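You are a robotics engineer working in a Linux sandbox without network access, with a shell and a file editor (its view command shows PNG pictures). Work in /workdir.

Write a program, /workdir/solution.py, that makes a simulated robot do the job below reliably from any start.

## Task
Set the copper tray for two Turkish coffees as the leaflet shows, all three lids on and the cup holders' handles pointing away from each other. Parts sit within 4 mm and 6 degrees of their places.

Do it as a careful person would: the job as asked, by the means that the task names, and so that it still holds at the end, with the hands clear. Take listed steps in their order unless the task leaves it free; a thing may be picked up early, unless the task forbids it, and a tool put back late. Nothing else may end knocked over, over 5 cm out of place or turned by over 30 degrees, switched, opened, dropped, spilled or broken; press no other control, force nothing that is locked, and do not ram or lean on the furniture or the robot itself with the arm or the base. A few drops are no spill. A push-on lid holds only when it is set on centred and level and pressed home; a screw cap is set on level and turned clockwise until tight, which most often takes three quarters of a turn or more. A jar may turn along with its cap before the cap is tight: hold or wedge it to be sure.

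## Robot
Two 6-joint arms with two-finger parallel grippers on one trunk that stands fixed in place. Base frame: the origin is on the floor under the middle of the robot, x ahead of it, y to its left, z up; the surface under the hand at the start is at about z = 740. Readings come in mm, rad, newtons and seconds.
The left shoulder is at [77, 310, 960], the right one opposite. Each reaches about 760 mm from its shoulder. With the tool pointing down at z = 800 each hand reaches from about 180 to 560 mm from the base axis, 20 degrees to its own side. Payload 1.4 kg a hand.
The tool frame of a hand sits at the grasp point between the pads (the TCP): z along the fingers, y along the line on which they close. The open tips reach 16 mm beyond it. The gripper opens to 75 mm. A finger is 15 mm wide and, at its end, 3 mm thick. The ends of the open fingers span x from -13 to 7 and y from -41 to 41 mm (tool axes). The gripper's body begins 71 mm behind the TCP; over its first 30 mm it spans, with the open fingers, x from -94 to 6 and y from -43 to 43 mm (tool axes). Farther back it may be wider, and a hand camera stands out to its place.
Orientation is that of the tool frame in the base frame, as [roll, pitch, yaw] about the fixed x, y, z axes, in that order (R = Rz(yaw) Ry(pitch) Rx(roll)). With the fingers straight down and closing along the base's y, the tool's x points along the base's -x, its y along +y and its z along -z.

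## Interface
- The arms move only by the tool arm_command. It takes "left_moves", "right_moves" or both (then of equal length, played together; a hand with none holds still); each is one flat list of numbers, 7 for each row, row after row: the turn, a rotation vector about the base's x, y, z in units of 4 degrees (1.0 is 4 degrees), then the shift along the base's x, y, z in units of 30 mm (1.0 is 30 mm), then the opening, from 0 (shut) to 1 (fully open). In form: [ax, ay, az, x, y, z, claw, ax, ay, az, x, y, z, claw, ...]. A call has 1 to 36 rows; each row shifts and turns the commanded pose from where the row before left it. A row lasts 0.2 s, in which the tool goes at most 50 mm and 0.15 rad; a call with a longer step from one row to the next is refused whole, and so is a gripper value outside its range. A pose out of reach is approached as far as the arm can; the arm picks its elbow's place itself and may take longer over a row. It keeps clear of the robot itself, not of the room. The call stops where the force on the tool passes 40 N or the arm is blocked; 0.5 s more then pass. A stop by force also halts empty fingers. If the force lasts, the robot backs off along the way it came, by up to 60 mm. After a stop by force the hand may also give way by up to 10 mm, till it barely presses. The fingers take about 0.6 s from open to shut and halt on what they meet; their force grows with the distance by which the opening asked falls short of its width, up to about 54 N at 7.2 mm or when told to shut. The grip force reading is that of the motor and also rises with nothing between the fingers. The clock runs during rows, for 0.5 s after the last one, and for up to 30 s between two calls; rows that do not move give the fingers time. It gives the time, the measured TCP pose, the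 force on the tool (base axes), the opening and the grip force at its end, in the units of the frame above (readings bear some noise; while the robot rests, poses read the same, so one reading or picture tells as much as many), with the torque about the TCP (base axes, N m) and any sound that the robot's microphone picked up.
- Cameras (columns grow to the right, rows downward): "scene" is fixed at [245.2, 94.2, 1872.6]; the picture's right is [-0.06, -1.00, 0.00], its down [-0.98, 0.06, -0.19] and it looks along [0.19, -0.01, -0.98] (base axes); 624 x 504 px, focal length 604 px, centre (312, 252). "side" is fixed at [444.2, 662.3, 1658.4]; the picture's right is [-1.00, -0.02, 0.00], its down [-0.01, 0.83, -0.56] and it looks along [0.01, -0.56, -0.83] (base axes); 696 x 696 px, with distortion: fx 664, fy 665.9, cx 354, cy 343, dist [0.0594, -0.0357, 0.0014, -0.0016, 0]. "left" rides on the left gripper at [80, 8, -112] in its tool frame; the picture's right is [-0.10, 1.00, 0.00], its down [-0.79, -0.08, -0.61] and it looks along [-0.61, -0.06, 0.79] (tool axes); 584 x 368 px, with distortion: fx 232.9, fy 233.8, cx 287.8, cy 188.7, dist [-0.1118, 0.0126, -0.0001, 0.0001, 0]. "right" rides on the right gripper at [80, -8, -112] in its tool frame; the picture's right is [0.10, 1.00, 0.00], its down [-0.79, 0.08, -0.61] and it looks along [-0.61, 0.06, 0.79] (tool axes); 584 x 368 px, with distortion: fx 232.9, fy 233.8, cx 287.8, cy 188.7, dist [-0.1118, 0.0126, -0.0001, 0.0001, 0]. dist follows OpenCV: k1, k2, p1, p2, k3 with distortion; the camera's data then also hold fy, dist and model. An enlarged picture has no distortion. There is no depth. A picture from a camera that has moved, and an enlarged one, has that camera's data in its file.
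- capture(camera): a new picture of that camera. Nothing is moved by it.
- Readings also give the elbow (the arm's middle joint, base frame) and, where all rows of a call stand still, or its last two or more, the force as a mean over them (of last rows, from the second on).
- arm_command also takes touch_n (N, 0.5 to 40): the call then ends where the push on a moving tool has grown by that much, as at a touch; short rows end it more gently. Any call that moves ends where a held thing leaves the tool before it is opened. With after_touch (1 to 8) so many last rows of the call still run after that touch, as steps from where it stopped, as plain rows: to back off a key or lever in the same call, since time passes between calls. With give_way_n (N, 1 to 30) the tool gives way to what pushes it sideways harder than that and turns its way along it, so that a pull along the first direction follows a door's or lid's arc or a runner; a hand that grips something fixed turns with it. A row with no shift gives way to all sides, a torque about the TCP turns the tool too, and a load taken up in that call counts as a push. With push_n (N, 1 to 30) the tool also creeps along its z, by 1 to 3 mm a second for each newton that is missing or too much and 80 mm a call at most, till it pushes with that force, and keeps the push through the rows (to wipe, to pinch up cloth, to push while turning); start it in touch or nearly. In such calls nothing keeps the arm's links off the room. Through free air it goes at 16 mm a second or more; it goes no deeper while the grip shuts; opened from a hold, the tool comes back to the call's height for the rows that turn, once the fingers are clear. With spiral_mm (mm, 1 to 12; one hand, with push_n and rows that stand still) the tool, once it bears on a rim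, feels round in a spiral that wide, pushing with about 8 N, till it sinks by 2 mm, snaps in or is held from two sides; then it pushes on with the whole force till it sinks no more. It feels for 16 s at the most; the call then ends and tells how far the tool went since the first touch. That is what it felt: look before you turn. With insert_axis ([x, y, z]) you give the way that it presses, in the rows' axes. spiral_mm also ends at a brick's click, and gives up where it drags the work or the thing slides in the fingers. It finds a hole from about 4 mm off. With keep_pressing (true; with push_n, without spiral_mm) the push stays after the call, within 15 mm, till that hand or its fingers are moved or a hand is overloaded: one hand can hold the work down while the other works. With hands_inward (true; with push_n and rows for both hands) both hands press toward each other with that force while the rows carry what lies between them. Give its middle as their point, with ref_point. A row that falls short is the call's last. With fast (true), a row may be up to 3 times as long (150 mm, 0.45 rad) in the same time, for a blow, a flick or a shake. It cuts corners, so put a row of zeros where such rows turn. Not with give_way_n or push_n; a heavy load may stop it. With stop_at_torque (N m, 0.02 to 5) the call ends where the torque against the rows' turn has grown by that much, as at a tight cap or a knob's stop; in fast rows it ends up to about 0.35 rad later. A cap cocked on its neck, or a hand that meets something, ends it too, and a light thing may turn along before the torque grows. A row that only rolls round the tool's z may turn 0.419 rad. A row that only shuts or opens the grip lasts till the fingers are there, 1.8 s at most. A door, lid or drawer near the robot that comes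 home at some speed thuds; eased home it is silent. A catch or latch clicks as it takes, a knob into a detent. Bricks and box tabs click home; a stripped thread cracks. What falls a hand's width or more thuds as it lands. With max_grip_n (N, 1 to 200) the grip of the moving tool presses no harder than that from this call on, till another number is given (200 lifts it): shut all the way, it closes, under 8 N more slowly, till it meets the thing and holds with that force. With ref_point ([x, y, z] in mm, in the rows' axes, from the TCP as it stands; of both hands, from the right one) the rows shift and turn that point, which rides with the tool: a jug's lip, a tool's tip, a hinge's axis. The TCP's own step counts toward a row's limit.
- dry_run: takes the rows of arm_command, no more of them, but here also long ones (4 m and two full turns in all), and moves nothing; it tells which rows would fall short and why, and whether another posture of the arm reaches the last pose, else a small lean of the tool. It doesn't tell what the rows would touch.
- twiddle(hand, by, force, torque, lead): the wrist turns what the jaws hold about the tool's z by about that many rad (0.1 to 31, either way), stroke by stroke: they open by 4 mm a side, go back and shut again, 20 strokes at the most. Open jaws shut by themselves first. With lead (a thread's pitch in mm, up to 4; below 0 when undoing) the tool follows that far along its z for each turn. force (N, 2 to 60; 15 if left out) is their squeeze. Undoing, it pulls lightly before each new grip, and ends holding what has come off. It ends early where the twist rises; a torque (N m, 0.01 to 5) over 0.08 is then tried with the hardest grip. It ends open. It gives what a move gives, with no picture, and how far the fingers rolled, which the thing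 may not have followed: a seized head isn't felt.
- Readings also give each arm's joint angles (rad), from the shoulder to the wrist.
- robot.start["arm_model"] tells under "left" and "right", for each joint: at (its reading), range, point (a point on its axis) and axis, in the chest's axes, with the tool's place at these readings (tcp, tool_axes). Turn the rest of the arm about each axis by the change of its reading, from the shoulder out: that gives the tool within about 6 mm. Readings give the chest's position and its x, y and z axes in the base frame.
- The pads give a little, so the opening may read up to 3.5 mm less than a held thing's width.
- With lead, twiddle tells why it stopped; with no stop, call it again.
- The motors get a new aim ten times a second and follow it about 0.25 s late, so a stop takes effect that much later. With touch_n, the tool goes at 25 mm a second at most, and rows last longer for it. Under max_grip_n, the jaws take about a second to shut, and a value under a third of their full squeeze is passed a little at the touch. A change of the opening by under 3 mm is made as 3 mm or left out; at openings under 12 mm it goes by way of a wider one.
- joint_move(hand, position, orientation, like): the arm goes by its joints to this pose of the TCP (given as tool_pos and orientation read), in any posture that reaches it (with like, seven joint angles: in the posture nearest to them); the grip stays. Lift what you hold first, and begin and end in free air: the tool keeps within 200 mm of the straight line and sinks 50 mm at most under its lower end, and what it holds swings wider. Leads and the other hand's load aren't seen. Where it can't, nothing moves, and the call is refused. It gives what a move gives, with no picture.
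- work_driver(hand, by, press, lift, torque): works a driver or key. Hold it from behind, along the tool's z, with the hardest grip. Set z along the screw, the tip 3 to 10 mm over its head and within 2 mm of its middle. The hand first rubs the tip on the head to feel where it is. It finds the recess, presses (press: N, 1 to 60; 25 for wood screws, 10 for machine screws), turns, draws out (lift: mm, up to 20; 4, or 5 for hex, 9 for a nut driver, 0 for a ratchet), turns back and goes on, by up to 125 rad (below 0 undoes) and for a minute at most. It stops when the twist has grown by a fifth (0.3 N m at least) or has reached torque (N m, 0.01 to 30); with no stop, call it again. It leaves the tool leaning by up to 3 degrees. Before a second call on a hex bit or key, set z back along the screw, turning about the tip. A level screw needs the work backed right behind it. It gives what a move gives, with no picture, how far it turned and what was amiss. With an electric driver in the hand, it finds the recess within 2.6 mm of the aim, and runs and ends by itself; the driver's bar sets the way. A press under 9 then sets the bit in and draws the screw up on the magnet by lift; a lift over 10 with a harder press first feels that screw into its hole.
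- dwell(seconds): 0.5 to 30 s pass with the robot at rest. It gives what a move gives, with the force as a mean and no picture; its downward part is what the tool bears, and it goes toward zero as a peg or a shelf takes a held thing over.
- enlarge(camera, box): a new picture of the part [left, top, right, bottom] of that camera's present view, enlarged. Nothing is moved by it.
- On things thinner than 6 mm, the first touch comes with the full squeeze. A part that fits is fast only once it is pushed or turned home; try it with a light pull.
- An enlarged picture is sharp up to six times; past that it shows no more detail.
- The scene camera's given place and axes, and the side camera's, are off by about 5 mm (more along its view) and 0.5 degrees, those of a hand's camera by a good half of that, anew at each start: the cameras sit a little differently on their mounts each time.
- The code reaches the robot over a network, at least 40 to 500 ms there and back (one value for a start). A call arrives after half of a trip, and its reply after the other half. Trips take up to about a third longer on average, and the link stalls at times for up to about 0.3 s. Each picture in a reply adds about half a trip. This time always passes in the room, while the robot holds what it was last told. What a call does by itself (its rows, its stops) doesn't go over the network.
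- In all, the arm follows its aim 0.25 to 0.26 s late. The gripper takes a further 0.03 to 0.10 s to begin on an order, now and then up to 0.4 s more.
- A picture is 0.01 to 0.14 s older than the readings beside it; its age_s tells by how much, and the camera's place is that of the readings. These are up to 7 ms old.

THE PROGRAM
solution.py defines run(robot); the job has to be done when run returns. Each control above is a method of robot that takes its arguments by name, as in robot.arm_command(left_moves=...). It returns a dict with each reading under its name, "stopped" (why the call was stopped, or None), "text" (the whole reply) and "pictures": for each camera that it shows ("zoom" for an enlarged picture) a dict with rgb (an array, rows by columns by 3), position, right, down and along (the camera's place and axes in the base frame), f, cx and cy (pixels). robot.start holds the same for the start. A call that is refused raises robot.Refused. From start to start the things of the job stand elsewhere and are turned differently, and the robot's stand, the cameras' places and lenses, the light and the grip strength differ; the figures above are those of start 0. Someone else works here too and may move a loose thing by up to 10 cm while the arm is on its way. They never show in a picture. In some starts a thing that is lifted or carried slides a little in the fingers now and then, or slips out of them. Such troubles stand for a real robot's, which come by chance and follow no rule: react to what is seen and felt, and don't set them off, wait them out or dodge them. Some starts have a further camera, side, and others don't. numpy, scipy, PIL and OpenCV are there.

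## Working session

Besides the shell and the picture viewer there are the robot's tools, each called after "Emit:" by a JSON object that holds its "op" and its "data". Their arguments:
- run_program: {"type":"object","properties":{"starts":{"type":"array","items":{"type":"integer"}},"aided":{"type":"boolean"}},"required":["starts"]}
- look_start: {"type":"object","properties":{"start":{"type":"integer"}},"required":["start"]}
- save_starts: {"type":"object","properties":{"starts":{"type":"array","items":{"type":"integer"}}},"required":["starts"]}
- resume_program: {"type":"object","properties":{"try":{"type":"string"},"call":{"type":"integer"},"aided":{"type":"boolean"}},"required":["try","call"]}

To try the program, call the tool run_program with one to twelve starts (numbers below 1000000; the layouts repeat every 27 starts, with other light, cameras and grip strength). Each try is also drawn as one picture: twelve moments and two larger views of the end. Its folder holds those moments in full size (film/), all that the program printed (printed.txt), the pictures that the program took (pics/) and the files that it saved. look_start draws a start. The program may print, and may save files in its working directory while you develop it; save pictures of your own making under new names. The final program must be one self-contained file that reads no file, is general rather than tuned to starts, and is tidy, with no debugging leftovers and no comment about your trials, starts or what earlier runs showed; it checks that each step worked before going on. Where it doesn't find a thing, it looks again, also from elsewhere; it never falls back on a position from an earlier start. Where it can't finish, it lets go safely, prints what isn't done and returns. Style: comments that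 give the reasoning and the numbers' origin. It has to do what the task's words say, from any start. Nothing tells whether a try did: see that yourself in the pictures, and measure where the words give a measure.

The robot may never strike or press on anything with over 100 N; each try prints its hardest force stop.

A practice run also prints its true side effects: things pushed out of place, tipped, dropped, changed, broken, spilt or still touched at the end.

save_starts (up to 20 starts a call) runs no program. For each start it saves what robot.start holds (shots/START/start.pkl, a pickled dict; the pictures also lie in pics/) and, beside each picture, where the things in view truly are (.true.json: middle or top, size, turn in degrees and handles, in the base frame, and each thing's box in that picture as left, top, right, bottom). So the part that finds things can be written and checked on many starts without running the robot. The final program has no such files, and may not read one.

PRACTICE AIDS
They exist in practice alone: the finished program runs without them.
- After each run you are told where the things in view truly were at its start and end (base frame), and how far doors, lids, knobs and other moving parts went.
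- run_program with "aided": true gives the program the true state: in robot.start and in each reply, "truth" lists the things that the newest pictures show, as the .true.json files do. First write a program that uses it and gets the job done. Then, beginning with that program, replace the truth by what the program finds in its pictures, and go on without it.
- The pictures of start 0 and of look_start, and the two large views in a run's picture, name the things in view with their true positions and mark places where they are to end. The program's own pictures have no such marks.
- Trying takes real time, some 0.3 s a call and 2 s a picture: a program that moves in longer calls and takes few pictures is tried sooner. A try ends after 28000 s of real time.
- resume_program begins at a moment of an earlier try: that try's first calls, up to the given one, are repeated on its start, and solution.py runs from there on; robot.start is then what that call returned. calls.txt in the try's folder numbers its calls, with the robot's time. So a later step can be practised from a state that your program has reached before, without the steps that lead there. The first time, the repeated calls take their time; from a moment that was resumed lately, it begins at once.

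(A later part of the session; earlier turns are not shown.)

```bash
cd /workdir; wc -l parts/*; ls runs dev; cat parts/p7_job.py
```

```text
    99 parts/p0_head.py
   319 parts/p1_shapes.py
   274 parts/p2_vision.py
    58 parts/p3_kin.py
   273 parts/p4_table.py
   187 parts/p5_arm.py
   234 parts/p6_plan.py
   535 parts/p7_job.py
  1979 total
dev:
__pycache__
ba.pkl
ba.py
build.py
core.py
dumps.py
dz.py
e1.py
e2.py
e3.py
e4.py
e5.py
ed.py
exp1.py
exp2.py
exp3.py
exp4.py
exp5.py
hooks.py
kin.pkl
lib0.py
mk.sh
mont.py
plot.py
puts.py
quick.py
rect.py
refine.py
sh.py
slides.py
t1.py
t10.py
t11.py
t12.py
t13.py
t14.py
t15.py
t16.py
t17.py
t18.py
t2.py
t20.py
t21.py
t22.py
t23.py
t24.py
t25.py
t26.py
t27.py
t28.py
t29.py
t3.py
t30.py
t31.py
t32.py
t33.py
t34.py
t35.py
t36.py
t37.py
t38.py
t4.py
t40.py
t41.py
t42.py
t43.py
t44.py
t45.py
t46.py
t47.py
t48.py
t49.py
t5.py
t50.py
t51.py
t6.py
t7.py
t8.py
t9.py
tab.py
x0.pkl

runs:
029_start0
029_start1
029_start15
029_start20
029_start23
029_start9
032_start1
032_start10
032_start20
032_start25
032_start26
032_start9
033_start1
033_start11
033_start12
033_start14
033_start20
033_start9
034_start1
034_start9
035_start56
035_start58
035_start60
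035_start62
035_start67
035_start71
036_start54
036_start69
036_start70
036_start72
036_start75
036_start77
036_start78


# ------------------------------------------------------------------ the job

class Seat:
    """A place of the leaflet: on a ring of the tray, or on the part of another seat."""

    def __init__(self, table, shape, ring, below=None, height=TRAY.floor):
        self.table, self.shape, self.ring, self.below, self.height = table, shape, ring, below, height
        self.part = None

    @property
    def base(self):
        return self.below.part if self.below else self.table.tray

    @property
    def under(self):
        """The parts that bear this seat's, from the top down."""
        return [self.below.part] + self.below.under if self.below else []

    @property
    def centre(self):
        return self.table.tray.pose.out([*TRAY.rings[self.ring][:2], 0])

    @property
    def pose(self):
        """The holders' handles point along the tray, away from its middle."""
        p = (self.base.pose.p if self.below else self.centre) + self.height * UP
        return Pose(p, about_z(self.table.tray.pose.yaw + math.pi * (TRAY.rings[self.ring][0] < 0)))

    def errors(self, part):
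        """How far the part is from sitting here: mm aside of its base or of the ring, and degrees of its handle."""
        twist = math.degrees(wrap(part.pose.yaw - self.pose.yaw)) if part.shape is HOLDER else 0.0
        return max(np.linalg.norm((part.middle - p)[:2]) for p in (self.pose.p, self.centre)), abs(twist)

    def blocked_by(self, part):
        return self.shape.distance(self.pose.into(part.pose.out(part.shape.hull_points()))).min() < 3


def leaflet_steps(table):
    """The seats of the leaflet's steps 2 to 8; the tray of step 1 lies ready."""
    bowl = [Seat(table, BOWL, 'bowl')]
    saucers = [Seat(table, SAUCER, 'saucer' + end) for end in '-+']

    def onto(seats, shape, height):
        return [Seat(table, shape, seat.ring, seat, height) for seat in seats]
    holders = onto(saucers, HOLDER, 3.8)
    cups = onto(holders, CUP, 13.9)
    return [bowl, onto(bowl, BOWL_LID, 38.6), [Seat(table, GLASS, 'glass' + end) for end in '-+'],
            saucers, holders, cups, onto(cups, CUP_LID, 39.4)]


def unsure(part, level):
    """The covariance of a part that is known to about so many mm."""
    return spread_of(level, 0.01, 0.01, 1.5 * level) if part.flat else spread_of(level, level, 1.5 * level, 1.5 * level)


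GRIP_FORCE = 20.0        # ample for parts of 100 g at most, and far from what would crack porcelain
TRIES = 25               # of mishaps, after which the job is given up
MOVES = 45               # twelve are needed when nothing has to be set down on the way


class Job:
    def __init__(self, robot):
        self.robot, self.table, self.steps = robot, None, []
        self.arms = [Arm(robot, 1), Arm(robot, -1)]
        self.scene = View(robot.start['pictures']['scene'])
        self.stale = True              # the map has to be made anew before the next move
        self.mishaps = []              # those since a part was last set on its seat
        self.moves = 0

    @property
    def seats(self):
        return [seat for step in self.steps for seat in step]

    @property
    def riders(self):
        return [seat.part for seat in self.seats if seat.part]

    @property
    def loose_parts(self):
        return [part for part in self.table.parts if part not in self.riders]

    # -------------------------------------------------------------- going about

    def travel(self, arm, goal):
        for other in self.arms:
            if other is not arm:
                self.park(other)
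        arm.follow(way_to(self.table, arm, goal))

    def park(self, arm):
        """Beside the table, where the arm hides nothing from the scene camera."""
        if not arm.parked:
            arm.follow(way_to(self.table, arm, Pose([150, 560 * arm.side, 1000], lean(1.2 * arm.side, 0))))
            arm.parked = True

    # -------------------------------------------------------------- looking from above

    def survey(self):
        """Finds the tray and all the parts with the scene camera, and what it misses with the hands'."""
        for arm in self.arms:
            self.park(arm)
        w, h = (self.scene.size // 3).tolist()
        view = View(stitched([self.robot.enlarge(camera='scene', box=[i * w, j * h, i * w + w, j * h + h])
                              ['pictures']['zoom'] for i in range(3) for j in range(3)]))
        first = self.table is None
        if first:
            self.table = Table(Ground(view), find_tray(view))
            self.steps = leaflet_steps(self.table)
        else:
            self.table.ground = Ground(view)
            self.follow_tray(view)
            self.check_seats()
            self.check_loose_parts()
        for upright in (True, False):
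            if self.table.missing():
                self.table.search(view, self.closer, upright)
        if first or any(seat.shape in self.table.missing() for seat in self.open_seats()):
            for arm in self.arms:
                self.scout(arm)
        self.stale = False

    def closer(self, point, half=70):
        return enlarged(self.robot, 'scene', self.scene, point, half)

    def inspect(self):
        """Checks a finished step from above, with the arms out of the way."""
        for arm in self.arms:
            self.park(arm)
        self.follow_tray(self.closer(self.table.tray.middle, 190))
        self.check_seats()

    def follow_tray(self, view):
        """Fits the tray, and looks for it anew if it has been moved.  What stands on it goes along."""
        table, tray = self.table, Thing(TRAY, self.table.tray.pose)
        for anew in (False, True):
            if anew:
                tray = find_tray(view, like=table.tray)
            screens = [Thing(part.shape, tray.pose * table.tray.pose.inverse() * part.pose) for part in self.riders]
            fit([view], [tray], [loose(tray, 3, 0.01, 0.01, 1)], [6, 4, 2.5, 1.5], screens)
            if tray.score > FOUND:
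                for part in self.riders:
                    part.pose = tray.pose * table.tray.pose.inverse() * part.pose
                table.tray.pose = tray.pose
                return
        raise Trouble('the tray is not found')

    def check_seats(self):
        """Frees the seats whose parts are off, and those that rest on them."""
        for ring in TRAY.rings:
            stack, borne = [seat for seat in self.seats if seat.ring == ring and seat.part], False
            view = stack and self.closer(stack[-1].part.middle)
            for seat in stack[::-1]:
                # What bears a well seated part is in its place, but a holder may still be turned.
                if borne and seat.shape is not HOLDER or self.sits(seat, view, borne):
                    borne = True
                else:
                    for upper in stack[stack.index(seat):]:
                        upper.part = None
                    borne = False

    def check_loose_parts(self):
        """Forgets the parts that are no longer where they were."""
        table = self.table
        for part in self.loose_parts:
            zoom = self.closer(part.middle)
            if zoom.shows(part.middle, 40)[0]:
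                if table.on_tray(part.middle):     # it may stand on another part, so its height is kept
                    fit([zoom], [part], [loose(part, 3, 0.3, 3, 5)], [5, 3, 1.5], table.parts)
                else:
                    table.rest(zoom, part, table.parts)
                if part.score < FOUND and (part.seen > 25 or not table.on_tray(part.middle)):
                    table.parts.remove(part)
            elif part.doubted:
                table.parts.remove(part)

    def sits(self, seat, view, covered):
        """Whether the view shows the seat's part well seated.  From above, only a lid tells its tilt,
        by its knob; other parts that are not down in their places show it by standing aside."""
        part, known, lid = seat.part, seat.part.pose, seat.shape.knob is not None
        spread = spread_of(0.3 if covered else 2, 0.01, 4 if lid else 0.01, 4)
        for _ in range(2):
            fit([view], [part], [Freedom([part], part.middle, spread)], [5, 3, 2, 1.5], self.table.parts, step=2.0)
            if not (seat.shape is HOLDER and turn_to_handle(view, part, self.table.parts)):
                break
        aside, twist = seat.errors(part)
        part.flat = part.score > 0.3 and aside < 3.4 and twist < 5 and part.tilt < 4.5
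        if part.flat:
            part.pose = Pose([*part.pose.p[:2], known.p[2]], about_z(part.pose.yaw))
        return part.flat

    # -------------------------------------------------------------- looking with a hand

    def scout(self, arm):
        """Looks for missing parts over the arm's half of the table, from the outer side inward."""
        table = self.table
        for bearing in np.radians([25, -15, -55]) * arm.side:
            if not table.missing():
                return
            self.align(arm)
            p = shoulder(arm.side) + 270 * direction(bearing, math.pi / 2)
            self.travel(arm, Pose([*p[:2], 950], lean(bearing, -0.15)))
            ahead = np.array([*p[:2], TABLE]) + 150 * direction(bearing, math.pi / 2)
            self.look(arm, ahead, {}, astray=40)
            wide = arm.views(ahead, 75)[1]
            for upright in (True, False):
                if table.missing():
                    table.search(wide, lambda point: enlarged(self.robot, arm.name, wide, point, 70), upright,
                                 [Thing(HandShape(arm.gap), arm.tool)])

    def align(self, arm):
        """Before its first grasp an arm looks at its own fingers, and at the tray from two sides."""
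        if arm.aligned:
            return
        toward = self.table.tray.middle - shoulder(arm.side)
        bearing = math.atan2(toward[1], toward[0])
        arm.opening = OPEN
        for reach, twist, tilt, height in ((340, 0.0, 0.0, 940), (430, -0.7 * arm.side, 0.3, 900)):
            p = shoulder(arm.side) + reach * direction(bearing - 0.25 * twist, math.pi / 2)
            self.travel(arm, Pose([*p[:2], height], lean(bearing + twist, tilt)))
            arm.calibrated = arm.calibrated or arm.calibrate()
            if not self.look(arm, self.table.tray.middle, {}, astray=50):
                raise Trouble("the hand's camera doesn't find the tray")
        arm.aligned = True

    def look(self, arm, point, targets, astray=0):
        """Fits all that the hand's camera sees near the point.  That tells where the tool truly is,
        how it holds its load, and where the targets are: things, each with its covariance.
        The picture may be astray mm off the map."""
        views = arm.views(point, 75)
        agreed = self.match(arm, views, point, targets, astray) or self.match(arm, views, point, targets, astray + 15)
        for thing in {*targets, arm.held} - {None, self.table.tray, *self.riders}:
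            # It may have been mapped from afar, or have slid in the fingers; then one rim can pass for another.
            held, screens = thing is arm.held, [Thing(HandShape(arm.gap), arm.tool)] + self.table.parts
            moved = thing.score < FOUND + 0.25 * (held or thing.lying) and seek(views[0], thing, screens, held and arm.tool)
            if thing.shape is HOLDER and thing.score > FOUND and turn_to_handle(views[0], thing, screens) or moved:
                if held:
                    arm.grip = arm.tool.inverse() * thing.pose
                agreed = self.match(arm, views, point, targets, 0)
        return agreed

    def match(self, arm, views, point, targets, astray):
        table, load = self.table, [arm.held] if arm.held else []
        hand = Thing(HandShape(arm.gap), arm.tool)
        arm.update()
        for view in views:
            view.pose = arm.tool * arm.mount
        near = [thing for thing in table.things if thing not in load and (
            thing in targets or max(np.linalg.norm(thing.middle - point) - 170 - 2 * astray,
                                    np.linalg.norm(thing.middle - views[0].pose.p) - 360 - astray) < thing.shape.bound)]
        group, before = [table.tray] + self.riders, {thing: thing.pose for thing in table.things}
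        eye = arm.freedom([hand] + views + load)
        freedoms = [eye, Freedom(group, table.tray.middle, spread_of(1.5, 0.01, 0.01, 0.3))]
        for thing in near + load:
            if thing in load:                      # if it slides, it slides down
                freedoms.append(Freedom(load, arm.tool.p, targets.get(thing, spread_of(0.6, 2, 2.5, 2.5))))
            elif thing in targets and thing is not table.tray:
                freedoms.append(Freedom([thing], thing.middle, targets[thing]))
            elif thing not in group:
                freedoms.append(Freedom([thing], thing.middle, unsure(thing, 2)))
        screens = [hand] + near + load
        if astray and near:
            turn_onto(eye, views[1], near, screens, astray)
        doubt = max(math.sqrt(np.trace(f.covariance[:3, :3]) / 3 + 100 ** 2 * f.covariance[3, 3] * (f is eye))
                    for f in freedoms)
        fit(views, near + load, freedoms, np.geomspace(np.clip(2.5 * doubt, 4, 10), 1.5, 5), screens)
        if load and arm.held.score > FOUND:
            arm.grip = hand.pose.inverse() * arm.held.pose
        agreed = sum((thing.score - 0.35) * thing.seen for thing in near) > -5
        for thing, pose in before.items():
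            if not (agreed and (thing in targets or thing in group)):
                thing.pose = pose
        arm.update()
        if agreed:
            arm.learn(eye)
            for thing in near:                     # each is doubted once; the scene camera has the last word
                if (thing.seen > 40 and thing.score < 0.2 and thing not in targets and not thing.doubted
                        and np.linalg.norm(thing.middle - views[0].pose.p) < 300):
                    thing.doubted = self.stale = True
        return agreed

    # -------------------------------------------------------------- choosing what to do

    def choose(self, seats):
        """The next move of a step, and its seat.  Each of two like parts goes to the seat that
        suits both best.  What is in the way is put aside first."""
        shape = seats[0].shape
        parts = [part for part in self.loose_parts if part.shape is shape]
        for seat in seats:
            for part in sorted(self.loose_parts, key=lambda part: -part.middle[2]):
                if seat.blocked_by(part):
                    if part.shape is not shape:
                        return self.aside(part), None
                    parts, seats = [part], [seat]
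        if not parts:
            raise Trouble(f'no {shape.name} is found')
        for relays in (False, True):
            moves = {(part, seat): first_move(self.table, self.arms, part, seat.pose, relays)
                     for part in parts for seat in seats}
            pairs = min((list(zip(parts, order)) for order in (seats, seats[::-1])),
                        key=lambda pairs: sum(min(moves[pair].cost, 99) for pair in pairs))
            part, seat = min(pairs, key=lambda pair: moves[pair].cost)
            if moves[part, seat].cost < RELAY + 2:
                break
        if self.topmost(part) is not part:
            return self.aside(part), None
        if np.isfinite(moves[part, seat].cost):
            return moves[part, seat], seat
        near = sorted(self.loose_parts, key=lambda other: np.linalg.norm(other.middle - part.middle))[1:5]
        for others in [[other] for other in near] + [near]:
            if others and np.isfinite(first_move(self.table.without(others), self.arms, part, seat.pose).cost):
                return self.aside(others[0]), None
        raise Trouble(f'no grasp takes the {shape.name} to its place')

    def topmost(self, part):
        """The highest of the parts that stand in or on this one, or itself."""
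        return max((other for other in self.loose_parts
                    if np.linalg.norm((other.middle - part.middle)[:2]) < part.shape.radius - 5),
                   key=lambda other: other.middle[2])

    def aside(self, part):
        move = first_move(self.table, self.arms, self.topmost(part), None)
        if not np.isfinite(move.cost):
            raise Trouble(f'a {move.part.shape.name} is in the way and cannot be moved')
        return move

    # -------------------------------------------------------------- taking and setting down

    def take(self, move):
        arm, part, hold = move.arm, move.part, HOLDS[move.part.shape]
        shy = 3.0 * (part.shape is CUP and self.table.on_tray(part.middle))      # or its holder may come along

        def over(distance):
            pose = part.pose * move.stance.open * move.grip
            return pose.shifted(distance * away(part.shape, pose.R) + shy * UP)

        def find(level):
            if not self.look(arm, part.middle, {part: unsure(part, level)}) or part.score < FOUND or self.stale:
                part.doubted = True
                raise Trouble(f'the {part.shape.name} or a thing near it is not where it was')
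        arm.opening, arm.busy_with = opening_for(part.shape, part.pose), part.shape
        self.travel(arm, over(HOVER))
        find(4)
        arm.line(over(20), 12)
        find(2)
        arm.line(over(0), 7)
        find(1.5)
        arm.trim(arm.tool.p, over(0).p)
        for _ in range(3):
            if abs(over(0).p[2] - arm.tool.p[2]) > 1.5:
                arm.line(Pose(over(0).p, arm.tool.R), 4)
                arm.trim(arm.tool.p, over(0).p)
        grip, held_at = arm.tool.inverse() * part.pose, part.pose * move.stance.shut * move.grip
        arm.fingers(0, max_grip_n=GRIP_FORCE)
        if not hold.fits(arm.gap):
            raise Trouble(f'the fingers closed to {arm.gap:.0f} mm on the {part.shape.name}')
        if part.shape is SAUCER:                           # the pinch turns its wall between the pads
            grip = Pose(move.grip.inverse().p + [grip.p[0] - (move.stance.open * move.grip).inverse().p[0], 0, 0],
                        move.grip.R.T)
        grip.p[1] = move.grip.inverse().p[1]               # the fingers draw it to their middle
        arm.held, arm.grip, arm.source, part.flat = part, grip, part.pose, False
        arm.line(held_at.shifted((15 + hold.entry) * UP), 8)
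        self.look(arm, part.middle, {part: spread_of(2.5 if part.shape is SAUCER else 1.2, 2.5, 5, 5)})
        if part.score < FOUND:
            raise Trouble(f'the {part.shape.name} does not sit in the fingers as it should')

    def stance_for(self, arm, place):
        """The best stance for letting the load go at that place, and its cost."""
        part = arm.held
        stances = TURNS[:1] if part.shape is HOLDER else stances_of(part.shape)
        costs = grasp_costs(self.table, arm, part, place, [arm.grip.inverse()], HOLDS[part.shape].narrow, stances)[0]
        return costs.min(), stances[costs.argmin()]

    def put(self, arm, seat, relay=None):
        """Sets the load on its seat, or down on the table at the relay pose."""
        part, hold = arm.held, HOLDS[arm.held.shape]
        cost, stance = self.stance_for(arm, relay or seat.pose)
        if not np.isfinite(cost):
            raise Trouble(f'the {part.shape.name} cannot be set down as it is held')
        axes = ((relay or seat.pose) * stance.shut).R @ arm.grip.R.T
        # A tipped saucer goes down 4 mm short, so that the far edge of its foot lands well inside
        # the ring, and is then slid on to its place.
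        ahead = -((relay or seat.pose) * stance.shut).R[:, 1] * [1, 1, 0] * (stance.slant > 0 and not relay)

        def place(on=-4.0):
            return ((relay or seat.pose) * stance.shut).shifted(on * ahead)

        def over(height):
            """The tool's pose that has the load so high over its place.  A round part may have any turn."""
            goal, R = place(), axes @ arm.grip.R
            if part.shape is not HOLDER:
                goal = Pose(goal.p, swing(R[:, 2], goal.axis) @ R)
            return goal.shifted(height * UP) * arm.grip.inverse()

        def off(on=-4.0):
            miss = place(on).p - part.pose.p
            return np.linalg.norm(miss[:2]), -miss[2], math.degrees(np.linalg.norm(turn_of(over(0).R @ arm.tool.R.T)))

        def look(base=0.2):
            targets = {} if relay else {thing: spread_of(base, 0.01, 0.01, 0.01) for thing in seat.under}
            seen = self.look(arm, part.middle if relay else (part.pose.p + place().p) / 2 + 10 * UP, targets)
            if not relay and (not seen or part.score < 0.35):
                raise Trouble(f'the {part.shape.name} or its place is not seen')
        self.travel(arm, over(hold.entry + 30))
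        look(base=1.5)
        for attempt in range(4):
            arm.line(over(hold.entry), 8)
            for _ in range(3):
                look(base=0.5 if attempt else 0.2)
                aside, above, askew = off()
                if aside < (4 if relay else 1.5 if ahead.any() else 1) and (relay or askew < 1.5):
                    break
                if above < hold.entry - 3 or askew > 1.5 or aside > 4:
                    arm.line(over(hold.entry), 8)
                arm.trim(part.pose.p, place().p, over(0).R)
            # The aim lies 3 mm too deep, which the soft arm turns into a push of a newton or two.
            arm.line(arm.tool.shifted(place().p - part.pose.p - 3 * UP), 5, learn=False)
            if ahead.any():
                arm.line(arm.tool.shifted(place(0).p - part.pose.p - 2 * UP), 2, learn=False)
            look()
            if ahead.any() and off(0)[0] > 1.2:
                arm.trim(part.pose.p, place(0).p)
                look()
            aside, above, askew = off(0)
            # The steeper the camera looks down, the less it tells of heights.
            down = above < 1.8 + 2 * unit(part.middle - (arm.tool * arm.mount).p)[2] ** 2
            if down and (relay or aside < 2.2 and askew < 3):
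                break
        else:
            if above > 7 and not relay:
                raise Trouble(f'the {part.shape.name} does not go down into its place')
        # The plays of a stack may add up to more than is allowed, so each part draws it back to the middle.
        for _ in range(3 if down and not relay and seat.below else 0):
            if np.linalg.norm((seat.centre - part.pose.p)[:2]) > 1.2:
                arm.trim(part.pose.p, seat.centre)
                look(base=1.0)
        self.let_go(arm, stance)
        under = {} if relay else {thing: spread_of(0.7, 0.01, 0.01, 1) for thing in seat.under}
        self.look(arm, part.middle, {part: spread_of(2, 1.5, 3, 3), **under})
        goal = relay or seat.pose
        if part.score > 0.35 and abs(part.pose.p[2] - goal.p[2]) < 7:
            part.settle(goal.p[2] - part.shape.drop(goal.R), 10 if relay else 3.6)
        arm.line(arm.tool.shifted(25 * away(part.shape, arm.tool.R)), 12)
        arm.busy_with = None
        if not self.look(arm, part.middle, {part: unsure(part, 1.5)}) or part.score < 0.35:
            part.doubted = True
            raise Trouble(f'the {part.shape.name} is not where it was set down')
        if not relay:
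            aside, twist = seat.errors(part)
            if part.flat and aside < 3.8 and twist < 4:
                seat.part, self.mishaps = part, []

    @staticmethod
    def let_go(arm, stance):
        """Opens the fingers and draws them back.  A saucer's rim rides down on the lower finger."""
        part, grip, arm.held = arm.held, arm.grip, None
        arm.fingers(HOLDS[part.shape].narrow)
        if stance.slant:
            part.pose = part.pose * stance.shut.inverse()
            arm.line(part.pose * stance.open * grip.inverse(), 4, learn=False)
        arm.line(arm.tool.shifted(20 * away(part.shape, arm.tool.R)), 7, learn=False)

    # -------------------------------------------------------------- the whole of it

    def free_hands(self):
        """After a mishap: sets down what is still held, and draws the hands back."""
        for arm in self.arms:
            if arm.held:
                arm.fingers(0)
                if HOLDS[arm.held.shape].fits(arm.gap):
                    arm.line(arm.tool.shifted(10 * UP), 8, learn=False)
                    places = [pose * stance.open for pose in relay_poses(self.table, arm.held)
                              for stance in (TURNS[::6] if arm.held.shape is HOLDER else TURNS[:1])] or [arm.source]
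                    self.put(arm, None, min(places, key=lambda pose: self.stance_for(arm, pose)[0]
                                            + np.linalg.norm(pose.p - arm.tool.p) / 200))
                else:                                      # it has slipped out, and may lie anywhere
                    self.table.parts.remove(arm.held)
                    arm.held = None
            if arm.busy_with:
                arm.fingers(HOLDS[arm.busy_with].narrow)
                arm.line(arm.tool.shifted(40 * away(arm.busy_with, arm.tool.R)), 10, learn=False)
                arm.busy_with = None

    def open_seats(self):
        """The empty seats of the first step that isn't done."""
        return next((seats for step in self.steps if (seats := [seat for seat in step if not seat.part])), [])

    def work(self):
        """Goes on till a look from above finds every part on its seat."""
        while self.moves < MOVES:
            if self.stale:
                self.survey()
            seats = self.open_seats()
            if not seats:
                return
            move, seat = self.choose(seats)
            if not move.arm.aligned:
                self.align(move.arm)
                continue
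            self.moves += 1
            self.take(move)
            self.put(move.arm, seat, move.relay)
            if all(seat.part for seat in seats) and not self.stale:
                self.inspect()

    def give_up(self):
        """Leaves nothing in the hands, and the hands clear of the table."""
        for action in (self.free_hands, *(partial(self.park, arm) for arm in self.arms)):
            with suppress(Trouble, self.robot.Refused):
                action()


def run(robot):
    job = Job(robot)
    for _ in range(TRIES):
        try:
            job.free_hands()
            job.work()
            break
        except (Trouble, robot.Refused) as trouble:
            print('Trouble:', trouble)
            job.stale = True
            job.mishaps.append(str(trouble))
            if len(job.mishaps) > 6:
                break
            if len(job.mishaps) % 3 == 0:          # the arms' idea of their own places may be at fault
                for arm in job.arms:
                    arm.forget()
    job.give_up()
    undone = [seat.shape.name for seat in job.seats if not seat.part]
    if undone or not job.seats:
        print('Not done: ' + (', '.join(undone) or 'everything, as the tray was not found'))
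    else:
        print('Done: the tray is set.')
```

```bash
cd /workdir; cat parts/p0_head.py parts/p1_shapes.py
```

```text
"""Sets the copper tray for two Turkish coffees, in the order of the leaflet.

Every part is a body of revolution with gold rims or a gold knob, so it is found by
laying the edges of its known shape onto the pictures.  The scene camera gives a map
of the table.  The hand's camera then sees the part, the fingers and the seat in one
picture, which takes the arm's own errors out of each grasp and each setting down.
Lengths are in mm, angles in rad unless a name or a comment says degrees.
"""
import math
from contextlib import suppress
from functools import cached_property, partial

import cv2
import numpy as np
from scipy.linalg import block_diag
from scipy.spatial.transform import Rotation

TABLE = 740.0            # height of the table top, from the robot's data sheet
BOARD = 8.0              # thickness of the two boards that the parts wait on
UP = np.array([0.0, 0.0, 1.0])


# ------------------------------------------------------------------ small geometry

def unit(v):
    v = np.asarray(v, float)
    return v / np.maximum(np.linalg.norm(v, axis=-1, keepdims=True), 1e-12)


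def turn(vector):
    """Rotation matrix of a rotation vector."""
    return cv2.Rodrigues(np.asarray(vector, float))[0]


def turn_of(matrix):
    """Rotation vector of a rotation matrix."""
    return Rotation.from_matrix(matrix).as_rotvec()


def about_z(angle):
    c, s = math.cos(angle), math.sin(angle)
    return np.array([[c, -s, 0.0], [s, c, 0.0], [0.0, 0.0, 1.0]])


def swing(a, b):
    """The least rotation that takes the unit vector a to b."""
    axis = np.cross(a, b)
    sine = np.linalg.norm(axis)
    if sine < 1e-9:
        axis = np.cross(a, [1.0, 0.0, 0.0] if abs(a[0]) < 0.9 else [0.0, 1.0, 0.0])
    return turn(unit(axis) * math.atan2(sine, np.dot(a, b)))


def degrees_between(a, b):
    return math.degrees(math.acos(np.clip(np.dot(a, b), -1.0, 1.0)))


def wrap(angle):
    return (angle + math.pi) % (2 * math.pi) - math.pi


def direction(azimuth, from_up):
    s = math.sin(from_up)
    return np.array([s * math.cos(azimuth), s * math.sin(azimuth), math.cos(from_up)])


class Pose:
    """A frame: origin p and axes R (as columns)."""

    def __init__(self, p=(0.0, 0.0, 0.0), R=np.eye(3)):
        self.p, self.R = np.array(p, float), np.array(R, float)

    def __mul__(self, other):
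        return Pose(self.p + self.R @ other.p, self.R @ other.R)

    def inverse(self):
        return Pose(-self.R.T @ self.p, self.R.T)

    def out(self, points):
        """Points of this frame, in the outer frame."""
        return np.asarray(points, float) @ self.R.T + self.p

    def into(self, points):
        """Points of the outer frame, in this frame."""
        return (np.asarray(points, float) - self.p) @ self.R

    def shifted(self, shift):
        return Pose(self.p + shift, self.R)

    def turned(self, R, pivot):
        return Pose(pivot + R @ (self.p - pivot), R @ self.R)

    @property
    def axis(self):
        return self.R[:, 2]

    @property
    def yaw(self):
        return math.atan2(self.R[1, 0], self.R[0, 0])


# ------------------------------------------------------------------ the parts' shapes
# All sizes were measured in enlarged pictures.  A part's frame has its origin in the
# middle of its foot and z along its axis; a holder's handle lies along +x.

PLAIN, WIRE, GOLD_EDGE = 0, 1, 2     # an edge of any colour, a gold tube, a knob's outline


def circle(radius, z, step, middle=(0.0, 0.0)):
    """Points, tangents and outward normals round a level circle."""
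    n = max(10, int(2 * math.pi * radius / step))
    a = (np.arange(n) + 0.5) * 2 * math.pi / n
    out = np.c_[np.cos(a), np.sin(a), np.zeros(n)]
    return out * radius + [*middle, z], np.c_[-out[:, 1], out[:, 0], np.zeros(n)], out


def along_line(corners, step):
    """Evenly spaced points and tangents along a polygon line."""
    corners = np.asarray(corners, float)
    s = np.r_[0, np.cumsum(np.linalg.norm(np.diff(corners, axis=0), axis=1))]
    n = max(1, int(round(s[-1] / step)))
    at = (np.arange(n) + 0.5) * s[-1] / n
    k = np.searchsorted(s, at) - 1
    tangents = unit(corners[k + 1] - corners[k])
    return corners[k] + tangents * (at - s[k])[:, None], tangents


def edge_rows(points, tangents, normals, kind, width):
    """Edge samples as rows: point, tangent, outward normal, kind, half width."""
    n = len(points)
    return np.c_[points, tangents, normals, np.full(n, kind), np.full(n, width)]


class Shape:
    """A body of revolution.

    outline: (r, z) from the middle of the foot outward and up;  hollow: (r, z) of the
    inside, from the rim down;  wires: (r, z, tube radius) of gold rings;  creases:
    (r, z) of other circles that show;  knob: height from which the outline is gold.
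    """

    def __init__(self, name, outline, hollow=(), wires=(), creases=(), knob=None,
                 handle=None, clear=False):
        self.name, self.wires, self.creases = name, wires, creases
        self.knob, self.handle, self.clear = knob, handle, clear
        self.outline = np.array(outline, float)
        self.radius = max([self.outline[:, 0].max()] + [r + t for r, _, t in wires])
        self.height = max([self.outline[:, 1].max()] + [z + t for _, z, t in wires])
        self.foot = self.outline[1, 0]
        self.middle = np.array([0.0, 0.0, self.height / 2])
        self.bound = math.hypot(self.radius, self.height / 2)
        # Signed distance to the material over (r, z), in cells of a quarter mm.
        cut = np.array(list(outline) + list(hollow), float)
        solid = np.zeros((4 * 200, 4 * 120), np.uint8)
        cv2.fillPoly(solid, [np.round((cut + [0, 60]) * 4).astype(np.int32)], 1)
        for r, z, t in wires:
            cv2.circle(solid, (round(r * 4), round((z + 60) * 4)), round(t * 4), 1, -1)
        self.field = (cv2.distanceTransform(1 - solid, cv2.DIST_L2, 5)
                      - cv2.distanceTransform(solid, cv2.DIST_L2, 5)) / 4
        # It can rest on each long side of its convex hull: the tilts of its axis then.
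        hull = cv2.convexHull(np.float32(np.vstack([self.outline, self.outline * [-1, 1]])))[:, 0]
        sides = np.roll(hull, -1, axis=0) - hull
        self.rests = [math.atan2(abs(dz), dr) for (dr, dz), corner in zip(sides, hull)
                      if dz >= 0 and 0 < np.dot(self.middle[1:] - corner, [dr, dz]) < dr * dr + dz * dz]

    def drop(self, R):
        """How far the lowest point lies under the origin when the part has the axes R."""
        return float(np.max(self.outline @ [math.hypot(R[0, 2], R[1, 2]), -R[2, 2]]))

    def resting(self, xy, height, azimuth=0.0, tilt=0.0):
        """The pose with the middle over xy, the lowest point at that height, and the axis
        tilted toward the azimuth."""
        R = about_z(azimuth) @ turn([0, tilt, 0])
        return Pose([*(np.asarray(xy)[:2] - (R @ self.middle)[:2]), height + self.drop(R)], R)

    def hull_points(self):
        """Points all round the outside, for the test of what a held part would touch."""
        return np.vstack([circle(r, z, 12.0)[0] for r, z in along_line(self.outline, 10.0)[0]]
                         + [circle(*self.outline[self.outline[:, 0].argmax()], 8.0)[0], circle(self.foot, 0, 8.0)[0]]
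                         + ([self.handle] if self.handle else []))

    def distance(self, points, with_handle=True):
        """Distance of points (own frame) from the body, negative inside it."""
        r = np.hypot(points[..., 0], points[..., 1])
        rows = np.clip((points[..., 2] + 60) * 4 + 0.5, 0, 799).astype(np.intp)
        d = self.field[rows, np.minimum(r * 4 + 0.5, 479).astype(np.intp)]
        return np.minimum(d, handle_distance(points)) if self.handle and with_handle else d

    def hides(self, points, eye):
        """Which of the points (own frame) the body hides from the eye."""
        hidden = np.zeros(len(points), bool)
        rays = unit(eye - points)
        nearest = np.sum((self.middle - points) * rays, axis=1)
        miss = np.linalg.norm(points + rays * nearest[:, None] - self.middle, axis=1)
        near = (miss < self.bound) & (nearest > -self.bound)
        if near.any() and not (self.clear and unit(eye)[2] > -0.6):      # a glass's thick foot lets little through
            s = nearest[near, None] + np.arange(-self.bound, self.bound, 1.0)
            d = self.distance(points[near, None] + rays[near, None] * s[..., None], with_handle=False)
            hidden[near] = ((d < -0.6) & (s > 1.0)).any(axis=1)
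        return hidden

    def edges(self, eye, step, with_handle=True):
        """The edges as seen from the eye (own frame), hidden ones included."""
        rows = [edge_rows(*circle(r, z, step), WIRE, t) for r, z, t in self.wires]
        rows += [edge_rows(*circle(r, z, step), PLAIN, 0) for r, z in self.creases]
        if self.clear and unit(eye)[2] < -0.6:     # from the foot, a glass's rim shows only as its outline
            rows = [edge_rows(*circle(*self.outline[-1], step), PLAIN, 0)]
        if self.handle is not None and with_handle:
            points, tangents = along_line(self.handle, step / 2)
            rows.append(edge_rows(points, tangents, 0 * points, WIRE, HANDLE_TUBE))
        line = self.outline
        runs = unit(np.diff(line, axis=0))
        normals = np.c_[runs[:, 1], -runs[:, 0]]
        far, azimuth = max(math.hypot(eye[0], eye[1]), 1e-6), math.atan2(eye[1], eye[0])
        for k, (nr, nz) in enumerate(normals):
            gold = self.knob is not None and line[k, 1] >= self.knob
            kind, spacing = (GOLD_EDGE, step / 2.5) if gold else (PLAIN, step)
            # A cone shows its outline along the two lines where the rays graze it.
            if abs(nr) > 1e-3 and np.linalg.norm(line[k + 1] - line[k]) > 0.4 * spacing:
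                r, z = along_line(line[k:k + 2], spacing)[0].T
                cosine = (r - nz * (eye[2] - z) / nr) / far
                seen = np.abs(cosine) < 1
                off = np.arccos(cosine[seen])
                a = azimuth + np.r_[off, -off]
                out = np.c_[np.cos(a), np.sin(a), 0 * a]
                r, z = np.tile(r[seen], 2)[:, None], np.tile(z[seen], 2)[:, None]
                rows.append(edge_rows(out * r + UP * z, out * runs[k, 0] + UP * runs[k, 1],
                                      out * nr + UP * nz, kind, 0))
            # A convex corner shows where only one of its two faces looks at the eye.
            if k and runs[k - 1, 0] * runs[k, 1] - runs[k - 1, 1] * runs[k, 0] > 0:
                points, tangents, out = circle(*line[k], spacing)
                below, above = out * normals[k - 1, 0] + UP * normals[k - 1, 1], out * nr + UP * nz
                a = np.sum(below * (eye - points), axis=1)[:, None]
                b = np.sum(above * (eye - points), axis=1)[:, None]
                seen = (a * b < 0)[:, 0]
                rows.append(edge_rows(points[seen], tangents[seen],
                                      unit(below * np.abs(b) + above * np.abs(a))[seen], kind, 0))
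        return np.vstack(rows)


HANDLE_TUBE = 2.0
HANDLE = [(x, 0, z) for x, z in [(27.8, 38.0), (37.4, 39.1), (40.3, 38.1), (42.7, 35.2),
                                 (43.1, 29.4), (40.9, 25.5), (37.9, 24.4), (26.8, 23.7)]]


def handle_distance(points):
    """Distance from a holder's handle, which counts as a disc 19 mm across."""
    disc = np.maximum(np.hypot(points[..., 0] - 35.5, points[..., 2] - 31.5) - 7.5, 0)
    return np.hypot(disc, points[..., 1]) - HANDLE_TUBE


def with_knob(dome, top):
    """A lid's outline: both domes carry the same knob, 19 mm high on its neck."""
    return dome + [(2.6, top - 19.2), (2.5, top - 15.9), (5.55, top - 12.9), (5.8, top - 6.6), (0, top)]


SAUCER = Shape('saucer', [(0, 0), (25, 0), (24.6, 4.3), (44.3, 13.2)],
               hollow=[(44.4, 14.5), (19, 7.7), (18, 3.8), (0, 3.8)],
               wires=[(44.8, 14.7, 1.0)], creases=[(18.9, 7.7)])
HOLDER = Shape('holder', [(0, 0), (16.6, 0), (16.7, 3.5), (7.5, 9), (15.5, 11.5), (23.8, 22.5), (26, 41)],
               hollow=[(22.9, 41.5), (20.5, 23), (14, 13.8), (0, 13.8)],
               wires=[(26.05, 42.1, 1.0), (24.1, 23.2, 0.7)], creases=[(16.75, 3.65), (14.0, 13.8)], handle=HANDLE)
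CUP = Shape('cup', [(0, 0), (12.6, 0), (18, 5.6), (20.5, 11.5), (22.2, 19.5), (24.1, 33.9), (25.2, 44)],
            hollow=[(21.4, 44.3), (19.5, 21), (15.5, 6), (15.2, 3), (0, 3)],
            wires=[(24.3, 44.8, 1.0)], creases=[(15.2, 3.0)])
GLASS = Shape('glass', [(0, 0), (18.7, 0), (22.7, 71)], hollow=[(20.5, 71), (17, 7), (0, 7)],
              wires=[(21.7, 71.7, 1.0), (22.15, 60.15, 0.5)], clear=True)
BOWL = Shape('bowl', [(0, 0), (21.7, 0), (22.1, 2.7), (7, 8.5), (6.9, 16.5), (27.6, 26.7), (29.6, 43)],
             hollow=[(26, 43), (25, 28), (0, 28)], wires=[(29.4, 43.3, 1.0)])
CUP_LID = Shape('cup lid', with_knob([(0, 0), (20.7, 0), (21, 5.2), (25, 5.2), (25.7, 6.4), (24.1, 13.8),
                                      (22.1, 16.3), (11.5, 21.9)], 45.4), knob=26)
BOWL_LID = Shape('bowl lid', with_knob([(0, 0), (25.7, 0), (25.7, 4.8), (29, 4.8), (30.2, 6.5), (28.6, 17.7),
                                        (26.5, 21.4), (17, 27.3)], 56.5), knob=37)


class TrayShape:
    """The tray: x along its length, +y toward the glasses, origin on the table."""

    name, clear = 'tray', True
    half, corner, height, floor = np.array([149.8, 102.4]), 34.5, 13.7, 3.8
    middle = np.array([0.0, 0.0, 5.0])
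    bound = 175.0
    # Middle and radius of the raised gold rings that take the feet.
    rings = {'bowl': (0.0, 35.9, 25.2),
             'glass-': (-82.0, 57.9, 22.15), 'glass+': (82.0, 57.9, 22.15),
             'saucer-': (-88.0, -38.1, 28.15), 'saucer+': (88.0, -38.1, 28.15)}
    ring_z, ring_tube = 4.2, 1.5

    def edges(self, eye, step, with_handle=True):
        rows = [edge_rows(*circle(r, self.ring_z, step, (x, y)), WIRE, self.ring_tube)
                for x, y, r in self.rings.values()]
        # The rolled rim is a tube of 2 mm radius; only its outer side is a sure edge.
        line = []
        for k, signs in enumerate([(1, 1), (-1, 1), (-1, -1), (1, -1), (1, 1)]):
            for a in (k + np.linspace(0, 1, 7)[:1 if k == 4 else 7]) * math.pi / 2:
                xy = signs * (self.half - self.corner) + (self.corner - 2) * np.array([math.cos(a), math.sin(a)])
                line.append([*xy, self.height - 2])
        points, tangents = along_line(line, 3 * step)
        outward = np.cross(tangents, UP)
        free = np.sum(outward * unit(eye - points), axis=1) < 0.15       # no wall shows below it
        return np.vstack(rows + [edge_rows(points, tangents, outward, PLAIN, 2.0)[free]])

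    def hides(self, points, eye):
        return np.zeros(len(points), bool)

    def distance(self, points):
        """Distance from the floor, or from the rim, which is 8 mm wide with its slope."""
        d = np.abs(points[..., :2]) - (self.half - self.corner)
        outside = np.linalg.norm(np.maximum(d, 0), axis=-1) + np.minimum(d.max(axis=-1), 0) - self.corner
        floor = np.where(outside < 0, points[..., 2] - self.floor, np.inf)
        return np.minimum(floor, np.hypot(np.maximum(np.abs(outside + 4) - 4, 0),
                                          np.maximum(points[..., 2] - self.height, 0)))


TRAY = TrayShape()


class HandShape:
    """The gripper in its tool frame, as its own and the other hand's camera show it.  A finger
    is a wedge: straight at x = 7, with a flat pad 12.5 mm wide at the tip."""

    name, tip, middle = 'hand', 14.2, np.zeros(3)
    heights = [-71, -55, -50, -40, -27, -13.5, tip]
    far_side = [-94, -94, -85, -60, -38, -27.2, -6]
    thickness = [26, 25, 23, 18.5, 13, 7.1, 2.3]

    def __init__(self, gap):
        self.gap = gap

    def edges(self, eye, step, with_handle=True):
        """The outline of the open fingers: the pad's tip and far side, and the finger's back."""
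        rows = []
        for line, normal in (([(-37.4, 0, -27), (-6, 0, self.tip), (6.5, 0, self.tip)], (0, -1, 0)),
                             ([(6.9, 2.3, 13.5), (6.9, 7.1, -13.5), (6.9, 19, -42)], (0, 1, 0)),
                             ([(6.5, 0, self.tip), (6.5, 2, self.tip)], (0, 0, 1))):
            for mirror in ([1, 1, 1], [1, -1, 1]):
                points, tangents = along_line((np.array(line) + [0, self.gap / 2, 0]) * mirror,
                                              step / 4 if normal[2] else step)
                rows.append(edge_rows(points, tangents, 0 * points + np.multiply(normal, mirror), PLAIN, 0))
        return np.vstack(rows)

    def hides(self, points, eye):
        rays = points - eye
        first = (8 - eye[0]) / np.minimum(rays[:, 0], -1e-6)
        last = np.minimum.reduce([np.ones(len(rays)), (self.tip + 1 - eye[2]) / np.maximum(rays[:, 2], 1e-6),
                                  (-95 - eye[0]) / np.minimum(rays[:, 0], -1e-6)])
        s = first[:, None] + (last - first)[:, None] * np.linspace(0, 1, 30)
        x, y, z = np.moveaxis(eye + rays[:, None] * s[..., None], 2, 0)
        y = np.abs(y) - self.gap / 2
        finger = ((y > -0.8) & (y < np.interp(z, self.heights, self.thickness) + 1.5)
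                  & (x > np.interp(z, self.heights, self.far_side) - 1.5))
        return (first < last) & (finger | ((z < -58) & (y < 30))).any(axis=1)

    def balls(self, camera):
        """Rows of x, y, z, radius that cover the hand.  Away from the tips the radii hold a
        margin, since an error of the hand's tilt counts more there."""
        rows = []
        for z in (self.tip + 1, 8, 0, -9, -19, -30, -42, -55, -70):
            far, thick = np.interp(z, self.heights, self.far_side), np.interp(z, self.heights, self.thickness)
            margin = max(0.0, -z / 14)
            for x in np.linspace(far, 7, 2 + int((7 - far) / (9 + 2 * margin))):
                rows += [(x, sign * (self.gap / 2 + y), z, margin) for sign in (1, -1) for y in (0, thick)]
        rows += [(x, y, -86, 21) for x in (-79, -56, -32, -9) for y in (-29, 0, 29)]
        rows += [(-44, 0, z, 48) for z in (-125, -166)]
        rows += [(*(camera * [k, 1, 1] + [4, 0, -4]), 14 if k < 1 else 25) for k in (0.25, 0.5, 0.75, 1)]
        return np.array(rows, float)


FOUND = 0.45         # a part in plain view scores 0.5 to 0.95, its outline on a bare place under 0.35


class Thing:
    """A shape at a pose."""

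    def __init__(self, shape, pose):
        self.shape, self.pose = shape, pose
        self.score = self.gold = self.seen = 0       # how well it showed in the last fit
        self.flat = False                            # known to stand level on a known height
        self.doubted = False                         # a hand's camera has missed it at this pose

    @property
    def middle(self):
        return self.pose.out(self.shape.middle)

    @property
    def tilt(self):
        return degrees_between(self.pose.axis, UP)

    @property
    def lying(self):
        return self.tilt > 45

    def settle(self, height, within):
        """Lays the part on a level at that height, if it is within so many degrees of a way to rest
        there.  A lying holder may be propped up by its handle."""
        tilt, (x, y, _) = math.radians(self.tilt), self.pose.axis
        rest = min(self.shape.rests, key=lambda rest: abs(rest - tilt))
        self.flat = abs(rest - tilt) < math.radians(within) and not (self.shape.handle and self.lying)
        if self.flat:
            self.pose = self.pose.turned(swing(self.pose.axis, direction(math.atan2(y, x), rest)), self.middle)
            self.pose.p[2] = height + self.shape.drop(self.pose.R)

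    def hides(self, points, eye):
        return self.shape.hides(self.pose.into(points), self.pose.into(eye))

    def edges(self, eye, step, screens=(), with_handle=True, handle_only=False):
        """The edges that the eye sees, in the base frame; screens may hide some."""
        rows = self.shape.edges(self.pose.into(eye), step, with_handle)
        if handle_only:
            rows = rows[rows[:, 10] == HANDLE_TUBE]
        rows[:, 0:3] = self.pose.out(rows[:, 0:3])
        rows[:, 3:6] = rows[:, 3:6] @ self.pose.R.T
        rows[:, 6:9] = rows[:, 6:9] @ self.pose.R.T
        rows = rows[np.abs(np.sum(rows[:, 3:6] * unit(eye - rows[:, :3]), axis=1)) < 0.97]
        for screen in [s for s in screens if s is not self] + [self] * isinstance(self.shape, Shape):
            lifted = rows[:, :3] + 0.3 * rows[:, 6:9] + unit(eye - rows[:, :3]) * rows[:, 10:11] / 2
            rows = rows[~screen.hides(lifted, eye)]
        return rows
```

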